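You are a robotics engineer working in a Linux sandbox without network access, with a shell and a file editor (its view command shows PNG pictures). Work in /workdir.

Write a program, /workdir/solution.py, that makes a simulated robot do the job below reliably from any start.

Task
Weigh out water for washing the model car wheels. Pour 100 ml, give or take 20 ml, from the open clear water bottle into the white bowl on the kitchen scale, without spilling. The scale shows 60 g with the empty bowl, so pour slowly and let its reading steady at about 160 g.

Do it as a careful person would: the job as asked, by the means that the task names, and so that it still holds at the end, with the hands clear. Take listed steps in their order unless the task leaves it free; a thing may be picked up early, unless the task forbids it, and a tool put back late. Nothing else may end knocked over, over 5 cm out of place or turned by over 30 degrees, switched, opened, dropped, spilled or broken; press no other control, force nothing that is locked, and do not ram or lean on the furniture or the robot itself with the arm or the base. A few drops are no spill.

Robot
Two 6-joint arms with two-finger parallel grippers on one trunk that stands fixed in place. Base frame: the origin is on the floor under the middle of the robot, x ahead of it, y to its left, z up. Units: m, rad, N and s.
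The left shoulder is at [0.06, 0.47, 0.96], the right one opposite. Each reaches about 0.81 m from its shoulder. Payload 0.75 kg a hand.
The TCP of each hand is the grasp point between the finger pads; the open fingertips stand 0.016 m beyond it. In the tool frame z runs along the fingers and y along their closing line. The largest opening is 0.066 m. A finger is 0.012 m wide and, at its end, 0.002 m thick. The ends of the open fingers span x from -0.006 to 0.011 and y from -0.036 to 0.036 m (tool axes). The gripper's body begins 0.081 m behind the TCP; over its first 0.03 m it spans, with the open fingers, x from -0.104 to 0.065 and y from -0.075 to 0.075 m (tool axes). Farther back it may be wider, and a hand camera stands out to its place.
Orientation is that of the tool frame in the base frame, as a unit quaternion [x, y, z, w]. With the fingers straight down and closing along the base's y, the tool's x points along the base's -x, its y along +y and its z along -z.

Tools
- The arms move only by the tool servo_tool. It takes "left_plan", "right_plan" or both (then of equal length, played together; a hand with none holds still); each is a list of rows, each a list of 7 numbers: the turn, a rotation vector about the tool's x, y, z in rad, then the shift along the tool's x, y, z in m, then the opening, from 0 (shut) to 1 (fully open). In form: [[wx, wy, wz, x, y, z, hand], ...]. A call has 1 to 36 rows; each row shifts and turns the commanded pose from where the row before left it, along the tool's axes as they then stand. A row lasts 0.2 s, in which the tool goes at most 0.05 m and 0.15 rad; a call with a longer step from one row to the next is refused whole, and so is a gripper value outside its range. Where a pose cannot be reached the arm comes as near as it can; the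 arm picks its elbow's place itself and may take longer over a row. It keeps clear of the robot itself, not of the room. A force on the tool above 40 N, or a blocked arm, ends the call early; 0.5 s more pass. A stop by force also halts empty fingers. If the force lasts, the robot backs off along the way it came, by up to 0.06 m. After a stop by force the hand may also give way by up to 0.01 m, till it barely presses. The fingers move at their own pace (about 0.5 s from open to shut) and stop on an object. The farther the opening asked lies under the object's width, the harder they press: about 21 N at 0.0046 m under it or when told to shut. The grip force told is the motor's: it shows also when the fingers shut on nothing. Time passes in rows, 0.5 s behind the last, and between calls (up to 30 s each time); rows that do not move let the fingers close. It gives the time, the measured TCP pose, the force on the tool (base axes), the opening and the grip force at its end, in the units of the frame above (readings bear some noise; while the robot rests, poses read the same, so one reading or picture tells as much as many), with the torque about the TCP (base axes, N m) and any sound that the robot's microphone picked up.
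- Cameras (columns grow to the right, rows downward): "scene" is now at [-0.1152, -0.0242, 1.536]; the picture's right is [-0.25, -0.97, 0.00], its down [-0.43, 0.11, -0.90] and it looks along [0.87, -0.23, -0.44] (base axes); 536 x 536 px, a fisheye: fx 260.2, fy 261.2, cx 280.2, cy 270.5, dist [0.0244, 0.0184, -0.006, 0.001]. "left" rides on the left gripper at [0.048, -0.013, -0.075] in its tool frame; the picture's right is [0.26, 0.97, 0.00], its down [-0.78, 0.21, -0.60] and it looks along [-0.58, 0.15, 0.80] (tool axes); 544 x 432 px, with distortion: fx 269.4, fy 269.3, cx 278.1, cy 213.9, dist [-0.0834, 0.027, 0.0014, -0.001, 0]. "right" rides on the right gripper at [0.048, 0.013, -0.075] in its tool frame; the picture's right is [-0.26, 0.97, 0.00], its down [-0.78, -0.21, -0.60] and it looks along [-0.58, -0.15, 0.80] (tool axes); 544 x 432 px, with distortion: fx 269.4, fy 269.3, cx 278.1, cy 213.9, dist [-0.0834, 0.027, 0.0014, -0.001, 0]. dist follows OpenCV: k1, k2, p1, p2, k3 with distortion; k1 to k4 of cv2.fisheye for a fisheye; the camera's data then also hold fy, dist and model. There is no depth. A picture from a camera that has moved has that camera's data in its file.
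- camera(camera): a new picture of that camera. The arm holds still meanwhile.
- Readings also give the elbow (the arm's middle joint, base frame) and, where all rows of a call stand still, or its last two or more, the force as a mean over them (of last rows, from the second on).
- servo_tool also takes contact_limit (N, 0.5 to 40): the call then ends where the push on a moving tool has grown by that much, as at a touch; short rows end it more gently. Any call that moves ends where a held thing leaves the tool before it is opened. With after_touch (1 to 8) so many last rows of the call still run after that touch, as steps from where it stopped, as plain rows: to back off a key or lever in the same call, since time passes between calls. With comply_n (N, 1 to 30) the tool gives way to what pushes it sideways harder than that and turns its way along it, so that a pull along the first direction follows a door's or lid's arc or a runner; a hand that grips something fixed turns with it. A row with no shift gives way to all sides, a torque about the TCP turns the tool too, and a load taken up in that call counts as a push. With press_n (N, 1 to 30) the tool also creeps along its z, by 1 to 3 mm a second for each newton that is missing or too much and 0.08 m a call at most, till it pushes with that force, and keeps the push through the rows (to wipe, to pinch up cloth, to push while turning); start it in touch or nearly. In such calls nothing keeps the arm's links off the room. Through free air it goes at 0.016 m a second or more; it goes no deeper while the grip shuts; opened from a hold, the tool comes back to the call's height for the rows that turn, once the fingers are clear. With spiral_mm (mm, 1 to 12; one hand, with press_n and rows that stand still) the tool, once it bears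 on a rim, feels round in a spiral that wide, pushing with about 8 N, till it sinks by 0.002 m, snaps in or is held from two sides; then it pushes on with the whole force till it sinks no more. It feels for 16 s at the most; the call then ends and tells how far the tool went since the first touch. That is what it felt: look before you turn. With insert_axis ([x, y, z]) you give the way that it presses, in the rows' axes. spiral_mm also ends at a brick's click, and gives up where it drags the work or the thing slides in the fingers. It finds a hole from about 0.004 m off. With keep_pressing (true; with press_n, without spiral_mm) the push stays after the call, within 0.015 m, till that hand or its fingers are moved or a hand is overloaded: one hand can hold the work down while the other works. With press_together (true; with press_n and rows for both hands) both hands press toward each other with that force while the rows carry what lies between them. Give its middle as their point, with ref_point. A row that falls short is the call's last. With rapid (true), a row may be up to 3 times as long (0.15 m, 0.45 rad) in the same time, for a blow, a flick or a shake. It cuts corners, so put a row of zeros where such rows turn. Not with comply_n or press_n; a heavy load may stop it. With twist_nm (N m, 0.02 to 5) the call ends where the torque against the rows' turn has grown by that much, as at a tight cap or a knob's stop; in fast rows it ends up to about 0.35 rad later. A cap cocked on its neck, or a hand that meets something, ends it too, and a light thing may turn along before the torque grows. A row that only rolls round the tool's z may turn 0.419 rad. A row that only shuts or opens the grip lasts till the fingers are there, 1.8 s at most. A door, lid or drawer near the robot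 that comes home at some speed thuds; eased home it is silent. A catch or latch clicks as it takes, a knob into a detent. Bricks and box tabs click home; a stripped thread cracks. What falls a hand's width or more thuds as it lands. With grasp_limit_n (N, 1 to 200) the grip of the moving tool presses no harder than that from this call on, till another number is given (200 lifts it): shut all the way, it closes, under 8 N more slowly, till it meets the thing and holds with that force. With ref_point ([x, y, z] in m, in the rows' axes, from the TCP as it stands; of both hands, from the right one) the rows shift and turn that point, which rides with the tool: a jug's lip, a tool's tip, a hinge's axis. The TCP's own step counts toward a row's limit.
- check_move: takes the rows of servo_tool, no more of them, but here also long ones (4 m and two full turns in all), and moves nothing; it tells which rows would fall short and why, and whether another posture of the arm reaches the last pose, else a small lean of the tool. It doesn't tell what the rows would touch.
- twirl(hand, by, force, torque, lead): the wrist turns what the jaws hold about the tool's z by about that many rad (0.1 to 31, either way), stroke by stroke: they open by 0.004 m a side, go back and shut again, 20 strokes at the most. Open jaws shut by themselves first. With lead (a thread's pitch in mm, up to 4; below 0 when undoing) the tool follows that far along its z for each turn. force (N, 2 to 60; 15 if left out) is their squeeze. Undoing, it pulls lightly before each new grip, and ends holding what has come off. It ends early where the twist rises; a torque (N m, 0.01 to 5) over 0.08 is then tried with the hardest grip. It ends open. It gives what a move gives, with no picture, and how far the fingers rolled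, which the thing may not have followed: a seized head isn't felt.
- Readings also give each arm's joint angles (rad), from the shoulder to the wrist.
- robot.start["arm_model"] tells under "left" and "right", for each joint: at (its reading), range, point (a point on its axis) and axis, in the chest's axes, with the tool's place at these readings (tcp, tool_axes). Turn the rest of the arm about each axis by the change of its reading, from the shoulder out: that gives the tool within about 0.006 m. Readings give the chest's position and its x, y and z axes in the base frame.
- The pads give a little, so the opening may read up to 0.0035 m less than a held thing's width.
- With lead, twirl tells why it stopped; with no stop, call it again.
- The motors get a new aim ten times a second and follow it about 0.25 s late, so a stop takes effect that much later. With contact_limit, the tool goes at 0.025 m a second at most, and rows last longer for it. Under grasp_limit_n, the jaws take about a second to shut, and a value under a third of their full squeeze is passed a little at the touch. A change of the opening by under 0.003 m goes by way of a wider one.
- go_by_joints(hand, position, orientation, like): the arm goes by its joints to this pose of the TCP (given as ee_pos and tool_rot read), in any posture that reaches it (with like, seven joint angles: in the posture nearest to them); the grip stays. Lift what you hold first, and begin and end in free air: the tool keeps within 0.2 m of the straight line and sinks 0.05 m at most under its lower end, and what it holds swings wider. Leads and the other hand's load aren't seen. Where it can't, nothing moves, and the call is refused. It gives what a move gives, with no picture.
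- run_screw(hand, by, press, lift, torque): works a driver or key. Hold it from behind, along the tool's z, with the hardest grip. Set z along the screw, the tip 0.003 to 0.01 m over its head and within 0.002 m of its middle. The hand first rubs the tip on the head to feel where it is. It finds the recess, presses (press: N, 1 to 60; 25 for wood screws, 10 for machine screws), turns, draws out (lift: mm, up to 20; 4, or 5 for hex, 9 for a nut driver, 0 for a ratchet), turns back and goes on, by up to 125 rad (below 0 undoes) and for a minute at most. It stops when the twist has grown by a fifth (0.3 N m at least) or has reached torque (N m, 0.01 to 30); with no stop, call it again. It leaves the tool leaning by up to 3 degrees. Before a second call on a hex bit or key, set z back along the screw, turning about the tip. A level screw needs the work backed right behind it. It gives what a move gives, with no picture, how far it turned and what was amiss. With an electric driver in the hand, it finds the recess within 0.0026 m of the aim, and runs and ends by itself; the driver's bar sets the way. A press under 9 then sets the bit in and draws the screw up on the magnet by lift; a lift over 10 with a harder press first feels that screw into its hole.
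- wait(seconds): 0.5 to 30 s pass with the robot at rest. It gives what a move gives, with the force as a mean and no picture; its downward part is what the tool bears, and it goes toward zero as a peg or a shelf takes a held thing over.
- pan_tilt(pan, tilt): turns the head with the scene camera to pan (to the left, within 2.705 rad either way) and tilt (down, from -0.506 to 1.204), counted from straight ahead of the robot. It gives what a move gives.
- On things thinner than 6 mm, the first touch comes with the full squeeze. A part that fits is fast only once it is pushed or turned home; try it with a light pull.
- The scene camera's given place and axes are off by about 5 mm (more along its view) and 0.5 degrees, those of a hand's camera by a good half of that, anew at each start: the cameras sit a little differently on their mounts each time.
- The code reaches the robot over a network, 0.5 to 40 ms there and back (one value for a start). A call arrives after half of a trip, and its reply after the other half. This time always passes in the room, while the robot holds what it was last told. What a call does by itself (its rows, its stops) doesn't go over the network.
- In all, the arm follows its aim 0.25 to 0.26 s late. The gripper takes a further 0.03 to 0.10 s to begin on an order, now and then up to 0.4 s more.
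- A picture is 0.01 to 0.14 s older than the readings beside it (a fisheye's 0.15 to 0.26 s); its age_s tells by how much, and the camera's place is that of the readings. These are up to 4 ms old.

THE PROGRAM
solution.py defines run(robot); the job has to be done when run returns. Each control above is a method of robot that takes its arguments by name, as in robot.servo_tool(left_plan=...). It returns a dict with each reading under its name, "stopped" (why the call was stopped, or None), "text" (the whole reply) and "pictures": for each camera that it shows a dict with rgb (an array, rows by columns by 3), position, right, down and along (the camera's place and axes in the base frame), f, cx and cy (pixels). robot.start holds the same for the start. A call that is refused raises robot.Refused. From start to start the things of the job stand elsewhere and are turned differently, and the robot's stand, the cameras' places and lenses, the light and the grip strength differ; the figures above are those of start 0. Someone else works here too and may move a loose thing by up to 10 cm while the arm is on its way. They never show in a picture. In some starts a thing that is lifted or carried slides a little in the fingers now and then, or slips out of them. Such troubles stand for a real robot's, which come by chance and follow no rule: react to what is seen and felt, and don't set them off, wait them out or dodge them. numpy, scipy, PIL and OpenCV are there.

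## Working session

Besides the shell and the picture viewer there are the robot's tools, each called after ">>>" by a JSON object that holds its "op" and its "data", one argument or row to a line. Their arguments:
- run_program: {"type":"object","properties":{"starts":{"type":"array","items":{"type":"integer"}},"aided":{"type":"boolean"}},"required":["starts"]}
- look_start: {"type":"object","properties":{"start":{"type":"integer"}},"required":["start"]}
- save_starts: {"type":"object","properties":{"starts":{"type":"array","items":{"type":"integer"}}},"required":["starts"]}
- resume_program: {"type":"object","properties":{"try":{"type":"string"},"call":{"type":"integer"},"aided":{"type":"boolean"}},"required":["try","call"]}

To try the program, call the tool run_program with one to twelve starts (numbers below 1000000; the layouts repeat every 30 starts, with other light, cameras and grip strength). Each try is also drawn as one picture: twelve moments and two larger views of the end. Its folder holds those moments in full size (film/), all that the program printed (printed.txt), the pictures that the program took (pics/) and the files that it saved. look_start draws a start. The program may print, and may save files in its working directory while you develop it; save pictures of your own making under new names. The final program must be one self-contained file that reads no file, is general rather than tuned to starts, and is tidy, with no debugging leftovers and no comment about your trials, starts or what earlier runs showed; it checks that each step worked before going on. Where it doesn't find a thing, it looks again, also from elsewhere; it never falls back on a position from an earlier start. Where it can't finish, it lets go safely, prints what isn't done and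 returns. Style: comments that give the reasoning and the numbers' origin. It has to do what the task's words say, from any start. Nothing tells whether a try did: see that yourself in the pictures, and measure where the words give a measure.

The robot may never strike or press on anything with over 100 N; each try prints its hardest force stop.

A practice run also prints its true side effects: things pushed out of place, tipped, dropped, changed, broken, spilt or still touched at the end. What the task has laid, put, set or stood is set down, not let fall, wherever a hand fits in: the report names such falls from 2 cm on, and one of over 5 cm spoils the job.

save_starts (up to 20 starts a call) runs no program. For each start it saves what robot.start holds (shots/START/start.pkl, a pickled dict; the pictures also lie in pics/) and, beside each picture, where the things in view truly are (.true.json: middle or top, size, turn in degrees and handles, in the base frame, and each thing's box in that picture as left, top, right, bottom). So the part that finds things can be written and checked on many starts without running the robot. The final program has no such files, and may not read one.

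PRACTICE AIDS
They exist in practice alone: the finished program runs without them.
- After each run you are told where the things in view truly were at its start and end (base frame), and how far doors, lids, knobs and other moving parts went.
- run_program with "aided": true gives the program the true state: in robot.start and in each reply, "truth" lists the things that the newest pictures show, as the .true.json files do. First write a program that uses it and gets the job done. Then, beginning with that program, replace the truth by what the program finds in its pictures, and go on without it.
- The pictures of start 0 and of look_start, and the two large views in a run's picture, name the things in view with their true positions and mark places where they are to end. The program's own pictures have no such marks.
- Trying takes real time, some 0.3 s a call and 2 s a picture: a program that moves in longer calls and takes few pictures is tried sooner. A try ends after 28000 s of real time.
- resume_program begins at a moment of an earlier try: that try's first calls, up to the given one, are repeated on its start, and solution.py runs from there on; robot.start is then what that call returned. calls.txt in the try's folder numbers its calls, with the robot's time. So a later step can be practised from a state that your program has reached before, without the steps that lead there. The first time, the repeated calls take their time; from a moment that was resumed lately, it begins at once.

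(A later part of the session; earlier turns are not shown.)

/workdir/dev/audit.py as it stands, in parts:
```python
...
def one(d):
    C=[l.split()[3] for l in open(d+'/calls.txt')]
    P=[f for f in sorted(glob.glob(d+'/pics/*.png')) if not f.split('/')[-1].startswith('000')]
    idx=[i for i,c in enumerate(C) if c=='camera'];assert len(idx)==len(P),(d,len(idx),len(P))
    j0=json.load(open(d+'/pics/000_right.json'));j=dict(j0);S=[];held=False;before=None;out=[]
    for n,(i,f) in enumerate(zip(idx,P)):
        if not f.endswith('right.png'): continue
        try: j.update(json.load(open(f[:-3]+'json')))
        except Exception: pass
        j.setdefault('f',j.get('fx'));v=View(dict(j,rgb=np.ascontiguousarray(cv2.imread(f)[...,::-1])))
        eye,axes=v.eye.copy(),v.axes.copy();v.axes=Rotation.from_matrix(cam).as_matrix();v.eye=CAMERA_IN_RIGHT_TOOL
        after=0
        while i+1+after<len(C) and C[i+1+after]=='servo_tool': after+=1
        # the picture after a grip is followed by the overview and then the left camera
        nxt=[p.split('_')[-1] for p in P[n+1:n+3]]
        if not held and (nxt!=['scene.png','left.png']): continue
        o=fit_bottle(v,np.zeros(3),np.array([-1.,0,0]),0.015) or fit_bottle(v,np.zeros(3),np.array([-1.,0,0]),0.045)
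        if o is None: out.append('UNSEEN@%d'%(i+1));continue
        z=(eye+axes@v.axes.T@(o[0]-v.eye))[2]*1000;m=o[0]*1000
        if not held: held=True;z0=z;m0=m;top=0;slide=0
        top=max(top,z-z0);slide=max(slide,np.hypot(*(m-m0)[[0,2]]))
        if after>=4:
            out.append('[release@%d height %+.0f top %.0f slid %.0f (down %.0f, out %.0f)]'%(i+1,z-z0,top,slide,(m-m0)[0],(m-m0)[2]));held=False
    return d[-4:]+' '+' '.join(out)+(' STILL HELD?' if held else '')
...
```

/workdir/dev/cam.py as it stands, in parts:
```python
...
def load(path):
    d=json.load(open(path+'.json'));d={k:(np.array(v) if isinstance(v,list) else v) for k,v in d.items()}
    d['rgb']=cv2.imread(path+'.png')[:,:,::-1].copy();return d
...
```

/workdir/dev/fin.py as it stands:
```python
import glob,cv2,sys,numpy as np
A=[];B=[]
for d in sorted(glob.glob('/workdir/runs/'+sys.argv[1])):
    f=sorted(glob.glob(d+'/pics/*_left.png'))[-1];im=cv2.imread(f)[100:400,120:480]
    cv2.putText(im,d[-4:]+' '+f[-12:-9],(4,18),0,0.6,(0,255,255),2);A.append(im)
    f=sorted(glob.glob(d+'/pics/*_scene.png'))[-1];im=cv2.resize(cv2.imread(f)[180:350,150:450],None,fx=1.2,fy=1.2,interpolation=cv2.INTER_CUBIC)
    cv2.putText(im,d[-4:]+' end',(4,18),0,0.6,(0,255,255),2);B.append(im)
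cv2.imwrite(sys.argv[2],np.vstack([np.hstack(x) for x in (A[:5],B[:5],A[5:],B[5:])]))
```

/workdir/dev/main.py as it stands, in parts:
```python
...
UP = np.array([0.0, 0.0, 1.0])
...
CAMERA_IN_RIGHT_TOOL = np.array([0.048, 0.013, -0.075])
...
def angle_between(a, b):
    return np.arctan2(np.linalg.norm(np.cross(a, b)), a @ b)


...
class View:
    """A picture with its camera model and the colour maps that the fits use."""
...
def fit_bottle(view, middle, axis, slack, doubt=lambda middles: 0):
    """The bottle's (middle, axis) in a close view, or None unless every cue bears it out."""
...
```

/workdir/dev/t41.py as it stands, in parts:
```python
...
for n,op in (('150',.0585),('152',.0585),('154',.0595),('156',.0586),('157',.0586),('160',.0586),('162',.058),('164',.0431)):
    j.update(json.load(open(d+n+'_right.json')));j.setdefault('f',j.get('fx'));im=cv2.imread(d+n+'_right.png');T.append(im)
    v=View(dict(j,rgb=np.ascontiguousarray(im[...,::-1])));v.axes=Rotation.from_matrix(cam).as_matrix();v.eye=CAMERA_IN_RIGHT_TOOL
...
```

>>> {"op": "run_program", "data": {
  "starts": [1050,1051,1052,1053,1054,1055,1056,1057,1058,1059]
}}

```text
start 1050: the program ran to its end; ended at 132 s after 158 calls; force stops 0; side effects: none; picture: runs/043_start1050/film.png
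truly, at the start (base frame, m): water bottle middle [0.638, -0.106, 0.906], turned 52.0 degrees; wash bowl middle [0.619, 0.082, 0.849], turned -135.0 degrees; kitchen scale tare button middle [0.585, -0.03, 0.819], slid to -0.0 (shut 0.0, open 0.002); kitchen scale middle [0.607, 0.069, 0.809], turned -45.0 degrees
truly, at the end (base frame, m): water bottle middle [0.641, -0.106, 0.906], turned 52.0 degrees; wash bowl middle [0.619, 0.082, 0.849], turned -135.0 degrees; kitchen scale tare button middle [0.585, -0.03, 0.819], slid to -0.0 (shut 0.0, open 0.002); kitchen scale middle [0.607, 0.069, 0.809], turned -45.0 degrees
truly, parts that move: kitchen scale tare button slides from 0 (shut) to 2 (open) mm: -0 at the start, -0 to -0 on the way, -0 at the end; soldering station heat dial turns from 0 (shut) to 270 (open) degrees: 0 at the start, 0 to 0 on the way, 0 at the end
The scale has steadied at 155 g: 95 ml are in the bowl.

start 1051: the program ran to its end; ended at 132 s after 159 calls; force stops 0; side effects: none; picture: runs/043_start1051/film.png
truly, at the start (base frame, m): water bottle middle [0.646, -0.097, 0.906], turned 133.0 degrees; wash bowl middle [0.584, 0.047, 0.849], turned -135.0 degrees; kitchen scale tare button middle [0.549, -0.066, 0.819], slid to -0.0 (shut 0.0, open 0.002); kitchen scale middle [0.571, 0.034, 0.809], turned -45.0 degrees
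truly, at the end (base frame, m): water bottle middle [0.646, -0.098, 0.906], turned 137.0 degrees; wash bowl middle [0.584, 0.047, 0.849], turned -135.0 degrees; kitchen scale tare button middle [0.549, -0.066, 0.819], slid to -0.0 (shut 0.0, open 0.002); soldering iron cord middle [0.735, -0.21, 0.808]; kitchen scale middle [0.571, 0.034, 0.809], turned -45.0 degrees; soldering station heat dial middle [0.791, -0.115, 0.887], turned to 0.0 degrees (shut 0.0, open 270.0)
truly, parts that move: kitchen scale tare button slides from 0 (shut) to 2 (open) mm: -0 at the start, -0 to -0 on the way, -0 at the end; soldering station heat dial turns from 0 (shut) to 270 (open) degrees: 0 at the start, 0 to 0 on the way, 0 at the end
The scale has steadied at 158 g: 98 ml are in the bowl.

start 1052: the program ran to its end; ended at 143 s after 164 calls; force stops 0; side effects: none; picture: runs/043_start1052/film.png
truly, at the start (base frame, m): water bottle middle [0.64, -0.179, 0.906], turned -41.0 degrees; wash bowl middle [0.584, 0.047, 0.849], turned -135.0 degrees; kitchen scale tare button middle [0.549, -0.066, 0.819], slid to -0.0 (shut 0.0, open 0.002); kitchen scale middle [0.571, 0.034, 0.809], turned -45.0 degrees
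truly, at the end (base frame, m): water bottle middle [0.641, -0.179, 0.906], turned -43.0 degrees; wash bowl middle [0.584, 0.047, 0.849], turned -135.0 degrees; kitchen scale tare button middle [0.549, -0.066, 0.819], slid to -0.0 (shut 0.0, open 0.002); kitchen scale middle [0.571, 0.034, 0.809], turned -45.0 degrees; soldering station heat dial middle [0.791, -0.114, 0.887], turned to 0.0 degrees (shut 0.0, open 270.0)
truly, parts that move: kitchen scale tare button slides from 0 (shut) to 2 (open) mm: -0 at the start, -0 to -0 on the way, -0 at the end; soldering station heat dial turns from 0 (shut) to 270 (open) degrees: 0 at the start, 0 to 0 on the way, 0 at the end; top sideboard drawer slides from 0 (shut) to 308 (open) mm: 0 at the start, 0 to 0 on the way, 0 at the end
The scale has steadied at 157 g: 97 ml are in the bowl.

start 1053: the program ran to its end; ended at 133 s after 159 calls; force stops 0; side effects: none; picture: runs/043_start1053/film.png
truly, at the start (base frame, m): water bottle middle [0.664, -0.17, 0.906], turned -53.0 degrees; wash bowl middle [0.619, 0.011, 0.849], turned -135.0 degrees; kitchen scale tare button middle [0.585, -0.101, 0.819], slid to -0.0 (shut 0.0, open 0.002); kitchen scale middle [0.607, -0.001, 0.809], turned -45.0 degrees
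truly, at the end (base frame, m): water bottle middle [0.665, -0.169, 0.906], turned -52.0 degrees; wash bowl middle [0.619, 0.011, 0.849], turned -135.0 degrees; kitchen scale tare button middle [0.585, -0.101, 0.819], slid to -0.0 (shut 0.0, open 0.002); kitchen scale middle [0.607, -0.001, 0.809], turned -45.0 degrees; soldering station heat dial middle [0.826, -0.15, 0.887], turned to 0.0 degrees (shut 0.0, open 270.0)
truly, parts that move: kitchen scale tare button slides from 0 (shut) to 2 (open) mm: -0 at the start, -0 to -0 on the way, -0 at the end; soldering station heat dial turns from 0 (shut) to 270 (open) degrees: 0 at the start, 0 to 0 on the way, 0 at the end
The scale has steadied at 156 g: 96 ml are in the bowl.

start 1054: the program ran to its end; ended at 139 s after 176 calls; force stops 0; side effects: none; picture: runs/043_start1054/film.png
truly, at the start (base frame, m): water bottle middle [0.569, -0.173, 0.906], turned 6.0 degrees; wash bowl middle [0.549, 0.011, 0.849], turned -135.0 degrees; kitchen scale tare button middle [0.514, -0.101, 0.819], slid to -0.0 (shut 0.0, open 0.002); kitchen scale middle [0.536, -0.001, 0.809], turned -45.0 degrees
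truly, at the end (base frame, m): water bottle middle [0.569, -0.174, 0.906], turned 4.0 degrees; wash bowl middle [0.549, 0.011, 0.849], turned -135.0 degrees; kitchen scale tare button middle [0.514, -0.101, 0.819], slid to -0.0 (shut 0.0, open 0.002); kitchen scale middle [0.536, -0.001, 0.809], turned -45.0 degrees; soldering station middle [0.791, -0.157, 0.84], turned -45.0 degrees
truly, parts that move: kitchen scale tare button slides from 0 (shut) to 2 (open) mm: -0 at the start, -0 to -0 on the way, -0 at the end; soldering station heat dial turns from 0 (shut) to 270 (open) degrees: 0 at the start, 0 to 0 on the way, 0 at the end
The scale has steadied at 159 g: 99 ml are in the bowl.

start 1055: the program ran to its end; ended at 140 s after 176 calls; force stops 0; side effects: none; picture: runs/043_start1055/film.png
truly, at the start (base frame, m): water bottle middle [0.595, -0.148, 0.906], turned -55.0 degrees; wash bowl middle [0.584, 0.047, 0.849], turned -135.0 degrees; kitchen scale middle [0.571, 0.034, 0.809], turned -45.0 degrees; kitchen scale tare button middle [0.549, -0.066, 0.819], slid to -0.0 (shut 0.0, open 0.002)
truly, at the end (base frame, m): water bottle middle [0.596, -0.147, 0.906], turned -56.0 degrees; wash bowl middle [0.584, 0.047, 0.849], turned -135.0 degrees; kitchen scale tare button middle [0.549, -0.066, 0.819], slid to -0.0 (shut 0.0, open 0.002); soldering iron cord middle [0.735, -0.21, 0.808]; kitchen scale middle [0.571, 0.034, 0.809], turned -45.0 degrees; soldering station heat dial middle [0.791, -0.115, 0.887], turned to 0.0 degrees (shut 0.0, open 270.0)
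truly, parts that move: kitchen scale tare button slides from 0 (shut) to 2 (open) mm: -0 at the start, -0 to -0 on the way, -0 at the end; soldering station heat dial turns from 0 (shut) to 270 (open) degrees: 0 at the start, 0 to 0 on the way, 0 at the end
The scale has steadied at 164 g: 104 ml are in the bowl.

start 1056: the program ran to its end; ended at 132 s after 158 calls; force stops 0; side effects: none; picture: runs/043_start1056/film.png
truly, at the start (base frame, m): water bottle middle [0.584, -0.184, 0.906], turned 167.0 degrees; wash bowl middle [0.549, 0.011, 0.849], turned -135.0 degrees; kitchen scale middle [0.536, -0.001, 0.809], turned -45.0 degrees; kitchen scale tare button middle [0.514, -0.101, 0.819], slid to -0.0 (shut 0.0, open 0.002)
truly, at the end (base frame, m): water bottle middle [0.585, -0.185, 0.906], turned 165.0 degrees; wash bowl middle [0.549, 0.011, 0.849], turned -135.0 degrees; kitchen scale tare button middle [0.514, -0.101, 0.819], slid to -0.0 (shut 0.0, open 0.002); soldering station heat dial middle [0.755, -0.15, 0.887], turned to 0.0 degrees (shut 0.0, open 270.0); kitchen scale middle [0.536, -0.001, 0.809], turned -45.0 degrees; soldering station middle [0.791, -0.157, 0.84], turned -45.0 degrees
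truly, parts that move: kitchen scale tare button slides from 0 (shut) to 2 (open) mm: -0 at the start, -0 to -0 on the way, -0 at the end; soldering station heat dial turns from 0 (shut) to 270 (open) degrees: 0 at the start, 0 to 0 on the way, 0 at the end
The scale has steadied at 155 g: 95 ml are in the bowl.

start 1057: the program ran to its end; ended at 132 s after 155 calls; force stops 0; side effects: none; picture: runs/043_start1057/film.png
truly, at the start (base frame, m): water bottle middle [0.663, -0.148, 0.906], turned -177.0 degrees; wash bowl middle [0.619, 0.011, 0.849], turned -135.0 degrees; kitchen scale tare button middle [0.585, -0.101, 0.819], slid to -0.0 (shut 0.0, open 0.002); kitchen scale middle [0.607, -0.001, 0.809], turned -45.0 degrees
truly, at the end (base frame, m): water bottle middle [0.664, -0.149, 0.906], turned -177.0 degrees; wash bowl middle [0.619, 0.011, 0.849], turned -135.0 degrees; kitchen scale tare button middle [0.585, -0.101, 0.819], slid to -0.0 (shut 0.0, open 0.002); soldering iron cord middle [0.77, -0.246, 0.808]; kitchen scale middle [0.607, -0.001, 0.809], turned -45.0 degrees; soldering station heat dial middle [0.826, -0.15, 0.887], turned to 0.0 degrees (shut 0.0, open 270.0)
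truly, parts that move: kitchen scale tare button slides from 0 (shut) to 2 (open) mm: -0 at the start, -0 to -0 on the way, -0 at the end; soldering station heat dial turns from 0 (shut) to 270 (open) degrees: 0 at the start, 0 to 0 on the way, 0 at the end
The scale has steadied at 156 g: 96 ml are in the bowl.

start 1058: the program ran to its end; ended at 138 s after 169 calls; force stops 0; side effects: none; picture: runs/043_start1058/film.png
truly, at the start (base frame, m): water bottle middle [0.617, -0.151, 0.906], turned -114.0 degrees; wash bowl middle [0.584, 0.047, 0.849], turned -135.0 degrees; kitchen scale tare button middle [0.549, -0.066, 0.819], slid to -0.0 (shut 0.0, open 0.002); kitchen scale middle [0.571, 0.034, 0.809], turned -45.0 degrees
truly, at the end (base frame, m): water bottle middle [0.617, -0.153, 0.906], turned -109.0 degrees; wash bowl middle [0.584, 0.047, 0.849], turned -135.0 degrees; kitchen scale tare button middle [0.549, -0.066, 0.819], slid to -0.0 (shut 0.0, open 0.002); kitchen scale middle [0.571, 0.034, 0.809], turned -45.0 degrees; soldering station heat dial middle [0.791, -0.115, 0.887], turned to 0.0 degrees (shut 0.0, open 270.0)
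truly, parts that move: kitchen scale tare button slides from 0 (shut) to 2 (open) mm: -0 at the start, -0 to -0 on the way, -0 at the end; soldering station heat dial turns from 0 (shut) to 270 (open) degrees: 0 at the start, 0 to 0 on the way, 0 at the end
The scale has steadied at 156 g: 96 ml are in the bowl.

start 1059: the program ran to its end; ended at 269 s after 292 calls; force stops 0; side effects: none; picture: runs/043_start1059/film.png
truly, at the start (base frame, m): water bottle middle [0.667, -0.091, 0.906], turned 43.0 degrees; wash bowl middle [0.584, 0.047, 0.849], turned -135.0 degrees; kitchen scale tare button middle [0.549, -0.066, 0.819], slid to -0.0 (shut 0.0, open 0.002); kitchen scale middle [0.571, 0.034, 0.809], turned -45.0 degrees
truly, at the end (base frame, m): water bottle middle [0.667, -0.088, 0.906], turned 49.0 degrees; wash bowl middle [0.584, 0.047, 0.849], turned -135.0 degrees; kitchen scale tare button middle [0.549, -0.066, 0.819], slid to -0.0 (shut 0.0, open 0.002); soldering iron cord middle [0.735, -0.21, 0.808]; kitchen scale middle [0.571, 0.034, 0.809], turned -45.0 degrees
truly, parts that move: kitchen scale tare button slides from 0 (shut) to 2 (open) mm: -0 at the start, -0 to -0 on the way, -0 at the end; soldering station heat dial turns from 0 (shut) to 270 (open) degrees: 0 at the start, 0 to 0 on the way, 0 at the end
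The scale has steadied at 155 g: 95 ml are in the bowl.
```

```bash
cd /workdir/dev; python3 fin.py '043_*' /workdir/pics/fin043.png; OMP_NUM_THREADS=1 python3 audit.py '043_*'
```

```text
1050 [release@147 height +0 top 56 slid 0 (down 0, out -0)]
1051 [release@151 height -0 top 59 slid 6 (down 5, out -1)]
1052 [release@155 height -0 top 55 slid 0 (down 0, out -0)]
1053 [release@149 height +0 top 52 slid 0 (down 0, out -0)]
1054 [release@167 height -1 top 56 slid 7 (down 3, out -6)]
1055 [release@168 height +0 top 52 slid 1 (down 0, out -0)]
1056 [release@149 height +0 top 46 slid 0 (down -0, out -0)]
1057 [release@146 height -0 top 49 slid 1 (down 0, out -0)]
1058 [release@161 height -1 top 47 slid 4 (down 3, out -3)]
1059 [release@51 height +1 top 1 slid 23 (down 22, out 2)] [release@109 height +2 top 37 slid 46 (down 44, out 13)] [release@283 height -0 top 51 slid 6 (down 6, out -1)]
```

View /workdir/pics/fin043.png

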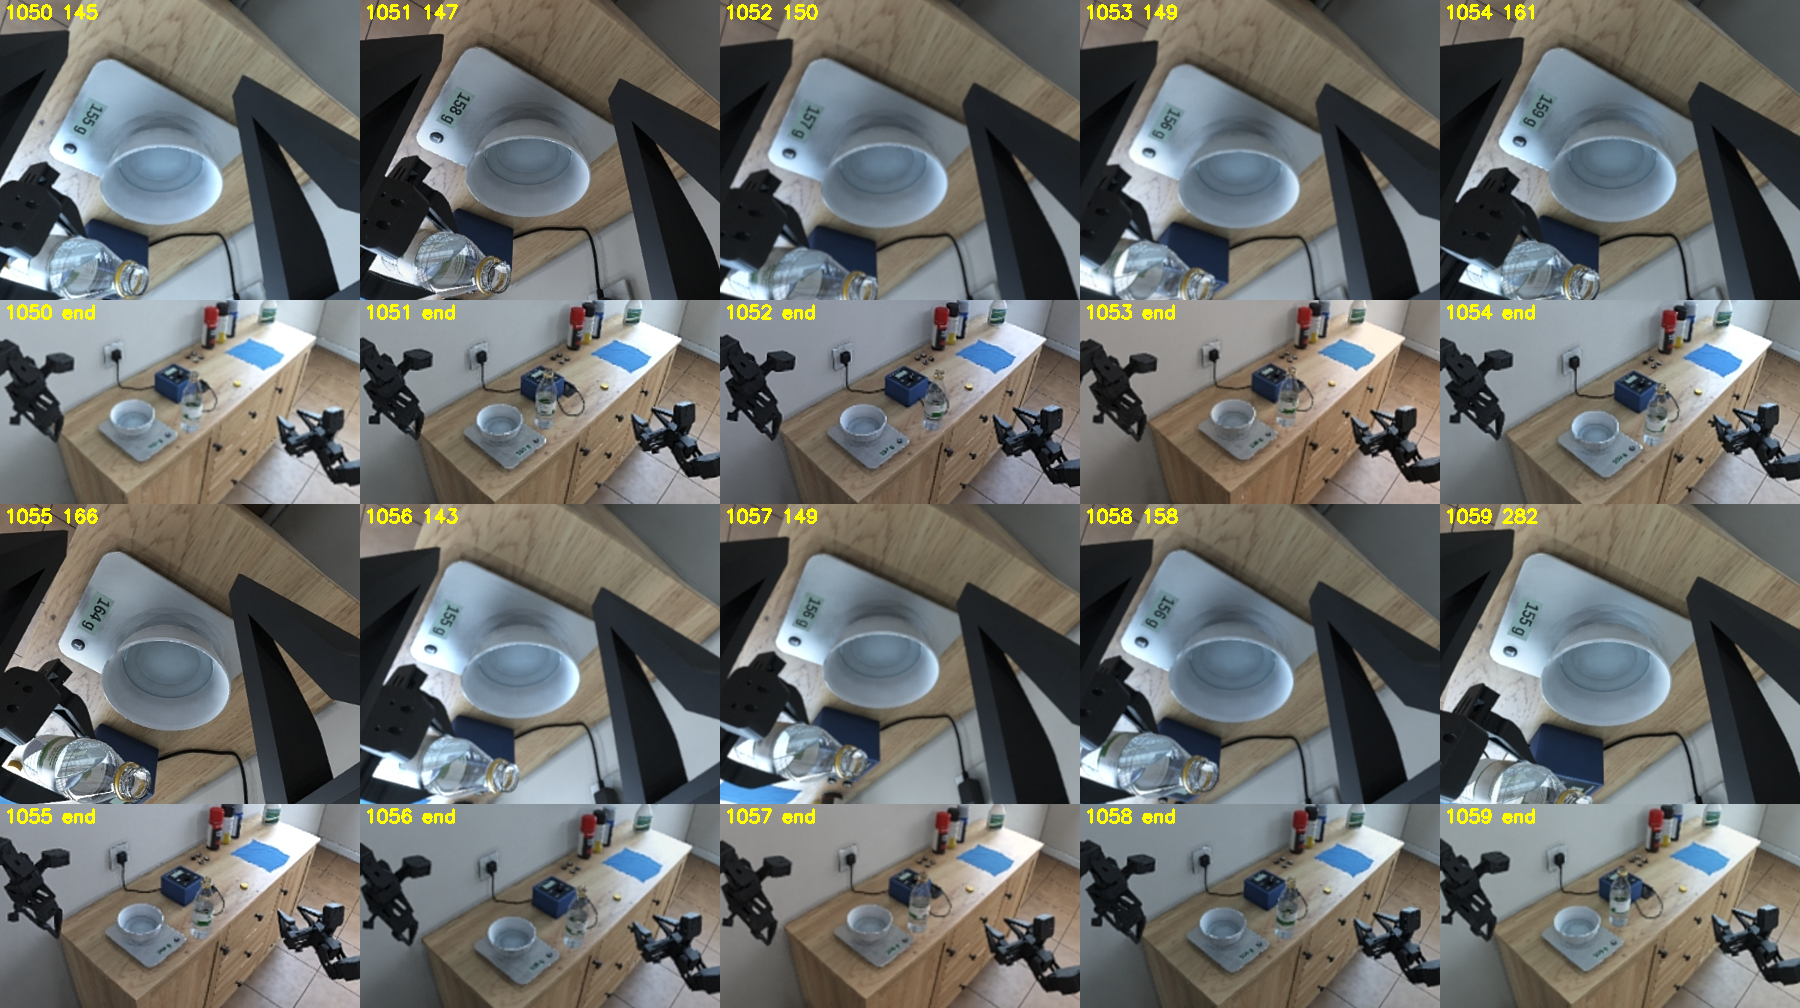

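```bash
cd /workdir/dev; cat > strip.py <<'EOF'
import sys,glob,json,cv2,numpy as np
from main import *
d,a,b,outf=sys.argv[1],int(sys.argv[2]),int(sys.argv[3]),sys.argv[4]
cam=np.array([[-0.26,0.97,0.0],[-0.78,-0.21,-0.60],[-0.58,-0.15,0.80]]).T
L=[l.split() for l in open(d+'/calls.txt')];C=[l[3] for l in L]
P=[f for f in sorted(glob.glob(d+'/pics/*.png')) if not f.split('/')[-1].startswith('000')]
idx=[i for i,c in enumerate(C) if c=='camera']
j=json.load(open(d+'/pics/000_right.json'));ims=[]
for i,f in zip(idx,P):
    if not f.endswith('right.png'): continue
    try: j.update(json.load(open(f[:-3]+'json')))
    except Exception: pass
    if not a<=i+1<=b: continue
    j.setdefault('f',j.get('fx'));im=cv2.imread(f);v=View(dict(j,rgb=np.ascontiguousarray(im[...,::-1])))
    eye,axes=v.eye.copy(),v.axes.copy();v.axes=Rotation.from_matrix(cam).as_matrix();v.eye=CAMERA_IN_RIGHT_TOOL
    o=fit_bottle(v,np.zeros(3),np.array([-1.,0,0]),0.015) or fit_bottle(v,np.zeros(3),np.array([-1.,0,0]),0.045)
    if o: print(i+1,L[i][1:3],'hold',(o[0]*1000).round(),'middle',((eye+axes@v.axes.T@(o[0]-v.eye))*1000).round(),'lean',np.degrees(angle_between(axes@v.axes.T@o[1],UP)).round(1))
    else: print(i+1,'unseen')
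    im=cv2.resize(im,None,fx=0.6,fy=0.6);cv2.putText(im,str(i+1),(4,18),0,0.6,(0,255,255),2);ims.append(im)
ims=ims[-10:]
while len(ims)%5: ims.append(0*ims[0])
cv2.imwrite(outf,np.vstack([np.hstack(ims[k:k+5]) for k in range(0,len(ims),5)]))
EOF
OMP_NUM_THREADS=1 python3 strip.py /workdir/runs/043_start1059 84 109 /workdir/pics/s1059.png
```

```text
85 ['94.2', 's'] hold [ 1.  2. 12.] middle [654. -82. 901.] lean 1.1
87 ['96.1', 's'] hold [ 1.  2. -3.] middle [654. -83. 901.] lean 1.0
89 ['98.0', 's'] hold [ 1.  3. -3.] middle [654. -82. 901.] lean 1.7
101 ['107.4', 's'] hold [ 1.  3. -4.] middle [655. -82. 902.] lean 1.3
103 ['109.6', 's'] hold [ 1.  3. -4.] middle [653. -83. 914.] lean 1.0
105 ['111.5', 's'] hold [ 1.  3. -4.] middle [654. -84. 928.] lean 2.2
107 ['113.1', 's'] hold [ 2.  3. -4.] middle [654. -82. 938.] lean 2.9
109 ['115.0', 's'] hold [45.  3. 10.] middle [668. -74. 904.] lean 0.9
```

View /workdir/pics/s1059.png

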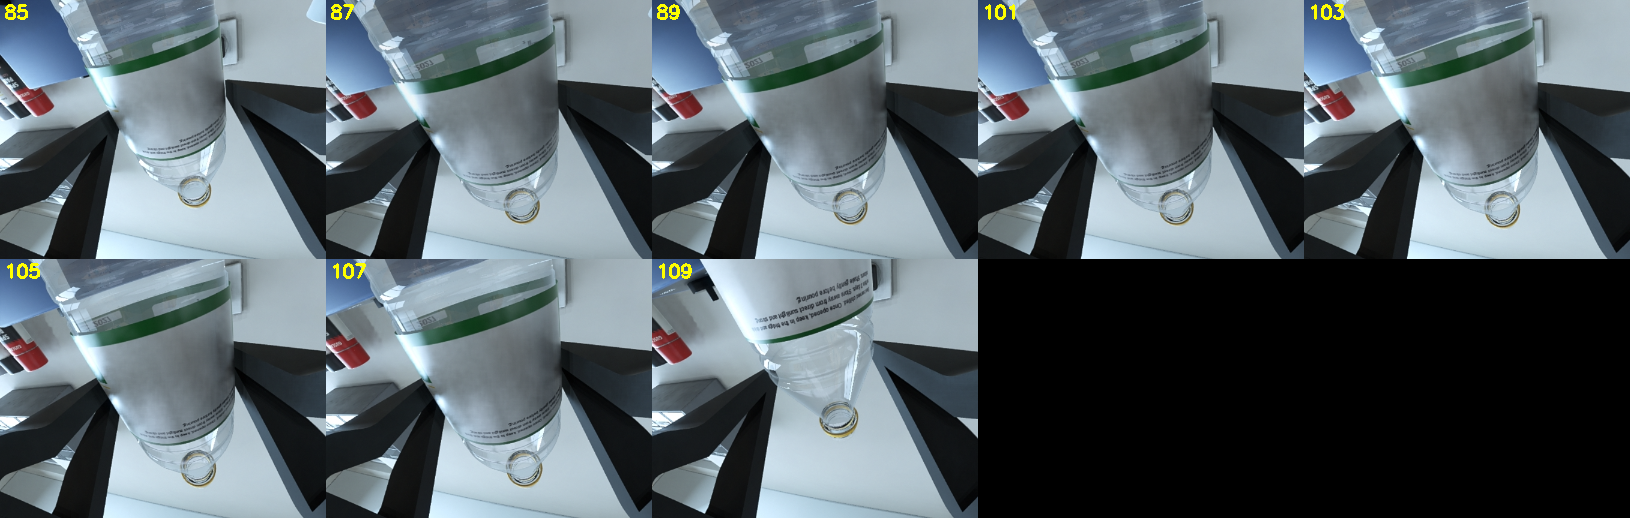

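>>> {"op": "run_program", "data": {
  "starts": [1060,1061,1062,1063,1064,1065,1066,1067,1068,1069]
}}

```text
start 1060: the program ran to its end; ended at 138 s after 165 calls; force stops 0; side effects: none; picture: runs/044_start1060/film.png
truly, at the start (base frame, m): water bottle middle [0.617, -0.192, 0.906], turned -45.0 degrees; wash bowl middle [0.549, 0.011, 0.849], turned -135.0 degrees; kitchen scale middle [0.536, -0.001, 0.809], turned -45.0 degrees
truly, at the end (base frame, m): water bottle middle [0.618, -0.192, 0.906], turned -46.0 degrees; wash bowl middle [0.549, 0.011, 0.849], turned -135.0 degrees; kitchen scale tare button middle [0.514, -0.101, 0.819], slid to -0.0 (shut 0.0, open 0.002); soldering station heat dial middle [0.755, -0.15, 0.887], turned to 0.0 degrees (shut 0.0, open 270.0); kitchen scale middle [0.536, -0.001, 0.809], turned -45.0 degrees; soldering station middle [0.791, -0.157, 0.84], turned -45.0 degrees; lid middle [0.813, -0.389, 0.806], turned -135.0 degrees
truly, parts that move: top sideboard drawer slides from 0 (shut) to 308 (open) mm: 0 at the start, 0 to 0 on the way, 0 at the end; soldering station heat dial turns from 0 (shut) to 270 (open) degrees: 0 at the start, 0 to 0 on the way, 0 at the end; kitchen scale tare button slides from 0 (shut) to 2 (open) mm: -0 at the start, -0 to -0 on the way, -0 at the end
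The scale has steadied at 159 g: 99 ml are in the bowl.

start 1061: the program ran to its end; ended at 133 s after 162 calls; force stops 0; side effects: none; picture: runs/044_start1061/film.png
truly, at the start (base frame, m): water bottle middle [0.666, -0.069, 0.906], turned 113.0 degrees; wash bowl middle [0.584, 0.047, 0.849], turned -135.0 degrees; kitchen scale tare button middle [0.549, -0.066, 0.819], slid to -0.0 (shut 0.0, open 0.002); kitchen scale middle [0.571, 0.034, 0.809], turned -45.0 degrees
truly, at the end (base frame, m): water bottle middle [0.665, -0.069, 0.906], turned 110.0 degrees; wash bowl middle [0.584, 0.047, 0.849], turned -135.0 degrees; kitchen scale tare button middle [0.549, -0.066, 0.819], slid to -0.0 (shut 0.0, open 0.002); soldering iron cord middle [0.735, -0.21, 0.808]; kitchen scale middle [0.571, 0.034, 0.809], turned -45.0 degrees
truly, parts that move: kitchen scale tare button slides from 0 (shut) to 2 (open) mm: -0 at the start, -0 to -0 on the way, -0 at the end; soldering station heat dial turns from 0 (shut) to 270 (open) degrees: 0 at the start, 0 to 0 on the way, 0 at the end
The scale has steadied at 155 g: 95 ml are in the bowl.

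start 1062: the program ran to its end; ended at 133 s after 165 calls; force stops 0; side effects: none; picture: runs/044_start1062/film.png
truly, at the start (base frame, m): water bottle middle [0.614, -0.13, 0.906], turned 118.0 degrees; wash bowl middle [0.549, 0.011, 0.849], turned -135.0 degrees; kitchen scale middle [0.536, -0.001, 0.809], turned -45.0 degrees
truly, at the end (base frame, m): water bottle middle [0.617, -0.13, 0.906], turned 121.0 degrees; wash bowl middle [0.549, 0.011, 0.849], turned -135.0 degrees; kitchen scale tare button middle [0.514, -0.101, 0.819], slid to -0.0 (shut 0.0, open 0.002); soldering iron cord middle [0.699, -0.246, 0.808]; kitchen scale middle [0.536, -0.001, 0.809], turned -45.0 degrees; soldering station middle [0.791, -0.157, 0.84], turned -45.0 degrees
truly, parts that move: soldering station heat dial turns from 0 (shut) to 270 (open) degrees: 0 at the start, 0 to 0 on the way, 0 at the end; kitchen scale tare button slides from 0 (shut) to 2 (open) mm: -0 at the start, -0 to -0 on the way, -0 at the end
The scale has steadied at 159 g: 99 ml are in the bowl.

start 1063: the program ran to its end; ended at 143 s after 174 calls; force stops 0; side effects: none; picture: runs/044_start1063/film.png
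truly, at the start (base frame, m): water bottle middle [0.593, -0.146, 0.906], turned -125.0 degrees; wash bowl middle [0.584, 0.047, 0.849], turned -135.0 degrees; kitchen scale tare button middle [0.549, -0.066, 0.819], slid to -0.0 (shut 0.0, open 0.002); kitchen scale middle [0.571, 0.034, 0.809], turned -45.0 degrees
truly, at the end (base frame, m): water bottle middle [0.592, -0.147, 0.906], turned -125.0 degrees; wash bowl middle [0.584, 0.047, 0.849], turned -135.0 degrees; kitchen scale tare button middle [0.549, -0.066, 0.819], slid to -0.0 (shut 0.0, open 0.002); kitchen scale middle [0.571, 0.034, 0.809], turned -45.0 degrees; soldering station heat dial middle [0.791, -0.115, 0.887], turned to 0.0 degrees (shut 0.0, open 270.0)
truly, parts that move: kitchen scale tare button slides from 0 (shut) to 2 (open) mm: -0 at the start, -0 to -0 on the way, -0 at the end; soldering station heat dial turns from 0 (shut) to 270 (open) degrees: 0 at the start, 0 to 0 on the way, 0 at the end
The scale has steadied at 161 g: 101 ml are in the bowl.

start 1064: the program ran to its end; ended at 135 s after 165 calls; force stops 0; side effects: none; picture: runs/044_start1064/film.png
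truly, at the start (base frame, m): water bottle middle [0.602, -0.119, 0.906], turned -45.0 degrees; wash bowl middle [0.549, 0.011, 0.849], turned -135.0 degrees; kitchen scale middle [0.536, -0.001, 0.809], turned -45.0 degrees
truly, at the end (base frame, m): water bottle middle [0.603, -0.118, 0.906], turned -45.0 degrees; wash bowl middle [0.549, 0.011, 0.849], turned -135.0 degrees; kitchen scale tare button middle [0.514, -0.101, 0.819], slid to -0.0 (shut 0.0, open 0.002); soldering iron cord middle [0.699, -0.246, 0.808]; soldering station heat dial middle [0.755, -0.15, 0.887], turned to 0.0 degrees (shut 0.0, open 270.0); kitchen scale middle [0.536, -0.001, 0.809], turned -45.0 degrees; lid middle [0.813, -0.389, 0.806], turned -135.0 degrees; soldering station middle [0.791, -0.157, 0.84], turned -45.0 degrees
truly, parts that move: soldering station heat dial turns from 0 (shut) to 270 (open) degrees: 0 at the start, 0 to 0 on the way, 0 at the end; kitchen scale tare button slides from 0 (shut) to 2 (open) mm: -0 at the start, -0 to -0 on the way, -0 at the end
The scale has steadied at 154 g: 94 ml are in the bowl.

start 1065: the program ran to its end; ended at 141 s after 168 calls; force stops 0; side effects: none; picture: runs/044_start1065/film.png
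truly, at the start (base frame, m): water bottle middle [0.612, -0.166, 0.906], turned 55.0 degrees; wash bowl middle [0.584, 0.047, 0.849], turned -135.0 degrees; kitchen scale tare button middle [0.549, -0.066, 0.819], slid to -0.0 (shut 0.0, open 0.002); kitchen scale middle [0.571, 0.034, 0.809], turned -45.0 degrees
truly, at the end (base frame, m): water bottle middle [0.613, -0.165, 0.906], turned 56.0 degrees; wash bowl middle [0.584, 0.047, 0.849], turned -135.0 degrees; kitchen scale tare button middle [0.549, -0.066, 0.819], slid to -0.0 (shut 0.0, open 0.002); kitchen scale middle [0.571, 0.034, 0.809], turned -45.0 degrees; soldering station heat dial middle [0.791, -0.115, 0.887], turned to 0.0 degrees (shut 0.0, open 270.0)
truly, parts that move: kitchen scale tare button slides from 0 (shut) to 2 (open) mm: -0 at the start, -0 to -0 on the way, -0 at the end; soldering station heat dial turns from 0 (shut) to 270 (open) degrees: 0 at the start, 0 to 0 on the way, 0 at the end
The scale has steadied at 159 g: 99 ml are in the bowl.

start 1066: the program ran to its end; ended at 140 s after 175 calls; force stops 0; side effects: none; picture: runs/044_start1066/film.png
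truly, at the start (base frame, m): water bottle middle [0.602, -0.144, 0.906], turned -81.0 degrees; wash bowl middle [0.584, 0.047, 0.849], turned -135.0 degrees; kitchen scale tare button middle [0.549, -0.066, 0.819], slid to -0.0 (shut 0.0, open 0.002); kitchen scale middle [0.571, 0.034, 0.809], turned -45.0 degrees
truly, at the end (base frame, m): water bottle middle [0.604, -0.144, 0.906], turned -81.0 degrees; wash bowl middle [0.584, 0.047, 0.849], turned -135.0 degrees; kitchen scale tare button middle [0.549, -0.066, 0.819], slid to -0.0 (shut 0.0, open 0.002); kitchen scale middle [0.571, 0.034, 0.809], turned -45.0 degrees; soldering station heat dial middle [0.791, -0.115, 0.887], turned to 0.0 degrees (shut 0.0, open 270.0)
truly, parts that move: kitchen scale tare button slides from 0 (shut) to 2 (open) mm: -0 at the start, -0 to -0 on the way, -0 at the end; soldering station heat dial turns from 0 (shut) to 270 (open) degrees: 0 at the start, 0 to 0 on the way, 0 at the end
The scale has steadied at 161 g: 101 ml are in the bowl.

start 1067: the program ran to its end; ended at 132 s after 157 calls; force stops 0; side effects: none; picture: runs/044_start1067/film.png
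truly, at the start (base frame, m): water bottle middle [0.633, -0.115, 0.906], turned -43.0 degrees; wash bowl middle [0.584, 0.047, 0.849], turned -135.0 degrees; kitchen scale tare button middle [0.549, -0.066, 0.819], slid to -0.0 (shut 0.0, open 0.002); kitchen scale middle [0.571, 0.034, 0.809], turned -45.0 degrees
truly, at the end (base frame, m): water bottle middle [0.635, -0.115, 0.906], turned -43.0 degrees; wash bowl middle [0.584, 0.047, 0.849], turned -135.0 degrees; kitchen scale tare button middle [0.549, -0.066, 0.819], slid to -0.0 (shut 0.0, open 0.002); soldering iron cord middle [0.735, -0.21, 0.808]; kitchen scale middle [0.571, 0.034, 0.809], turned -45.0 degrees; soldering station heat dial middle [0.791, -0.115, 0.887], turned to 0.0 degrees (shut 0.0, open 270.0)
truly, parts that move: kitchen scale tare button slides from 0 (shut) to 2 (open) mm: -0 at the start, -0 to -0 on the way, -0 at the end; soldering station heat dial turns from 0 (shut) to 270 (open) degrees: 0 at the start, 0 to 0 on the way, 0 at the end
The scale has steadied at 156 g: 96 ml are in the bowl.

start 1068: the program ran to its end; ended at 142 s after 175 calls; force stops 0; side effects: none; picture: runs/044_start1068/film.png
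truly, at the start (base frame, m): water bottle middle [0.66, -0.085, 0.906], turned -113.0 degrees; wash bowl middle [0.619, 0.082, 0.849], turned -135.0 degrees; kitchen scale middle [0.607, 0.069, 0.809], turned -45.0 degrees; kitchen scale tare button middle [0.585, -0.03, 0.819], slid to -0.0 (shut 0.0, open 0.002)
truly, at the end (base frame, m): water bottle middle [0.662, -0.086, 0.906], turned -118.0 degrees; wash bowl middle [0.619, 0.082, 0.849], turned -135.0 degrees; kitchen scale tare button middle [0.585, -0.03, 0.819], slid to -0.0 (shut 0.0, open 0.002); kitchen scale middle [0.607, 0.069, 0.809], turned -45.0 degrees
truly, parts that move: kitchen scale tare button slides from 0 (shut) to 2 (open) mm: -0 at the start, -0 to -0 on the way, -0 at the end; soldering station heat dial turns from 0 (shut) to 270 (open) degrees: 0 at the start, 0 to 0 on the way, 0 at the end
The scale has steadied at 160 g: 100 ml are in the bowl.

start 1069: the program ran to its end; ended at 141 s after 175 calls; force stops 0; side effects: none; picture: runs/044_start1069/film.png
truly, at the start (base frame, m): water bottle middle [0.605, -0.134, 0.906], turned 65.0 degrees; wash bowl middle [0.584, 0.047, 0.849], turned -135.0 degrees; kitchen scale middle [0.571, 0.034, 0.809], turned -45.0 degrees; kitchen scale tare button middle [0.549, -0.066, 0.819], slid to -0.0 (shut 0.0, open 0.002)
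truly, at the end (base frame, m): water bottle middle [0.604, -0.134, 0.906], turned 66.0 degrees; wash bowl middle [0.584, 0.047, 0.849], turned -135.0 degrees; kitchen scale tare button middle [0.549, -0.066, 0.819], slid to -0.0 (shut 0.0, open 0.002); kitchen scale middle [0.571, 0.034, 0.809], turned -45.0 degrees; soldering station heat dial middle [0.791, -0.115, 0.887], turned to 0.0 degrees (shut 0.0, open 270.0)
truly, parts that move: kitchen scale tare button slides from 0 (shut) to 2 (open) mm: -0 at the start, -0 to -0 on the way, -0 at the end; soldering station heat dial turns from 0 (shut) to 270 (open) degrees: 0 at the start, 0 to 0 on the way, 0 at the end
The scale has steadied at 166 g: 106 ml are in the bowl.
```

```bash
cd /workdir/dev; python3 fin.py '044_*' /workdir/pics/fin044.png; OMP_NUM_THREADS=1 python3 audit.py '044_*'; cat /workdir/runs/04[234]_*/printed.txt | sort | uniq -c; md5sum ../solution.py
```

```text
1060 [release@155 height +0 top 48 slid 0 (down 0, out -0)]
1061 [release@152 height +0 top 48 slid 7 (down 7, out -1)]
1062 [release@156 height -0 top 50 slid 9 (down 7, out -5)]
1063 [release@166 height +0 top 56 slid 1 (down 0, out -1)]
1064 [release@157 height -0 top 48 slid 1 (down 0, out -0)]
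1065 [release@160 height -0 top 47 slid 2 (down 0, out -2)]
1066 [release@163 height -0 top 61 slid 0 (down 0, out -0)]
1067 [release@149 height +0 top 49 slid 1 (down 0, out -0)]
1068 [release@166 height -1 top 68 slid 9 (down 7, out -4)]
1069 [release@165 height -0 top 52 slid 1 (down 0, out -0)]
      3 The scale has steadied at 154 g: 94 ml are in the bowl.
      6 The scale has steadied at 155 g: 95 ml are in the bowl.
      7 The scale has steadied at 156 g: 96 ml are in the bowl.
      3 The scale has steadied at 157 g: 97 ml are in the bowl.
      1 The scale has steadied at 158 g: 98 ml are in the bowl.
      4 The scale has steadied at 159 g: 99 ml are in the bowl.
      1 The scale has steadied at 160 g: 100 ml are in the bowl.
      2 The scale has steadied at 161 g: 101 ml are in the bowl.
      2 The scale has steadied at 164 g: 104 ml are in the bowl.
      1 The scale has steadied at 166 g: 106 ml are in the bowl.
2b5be5029026495da61b2d18ceffb47f  ../solution.py
```

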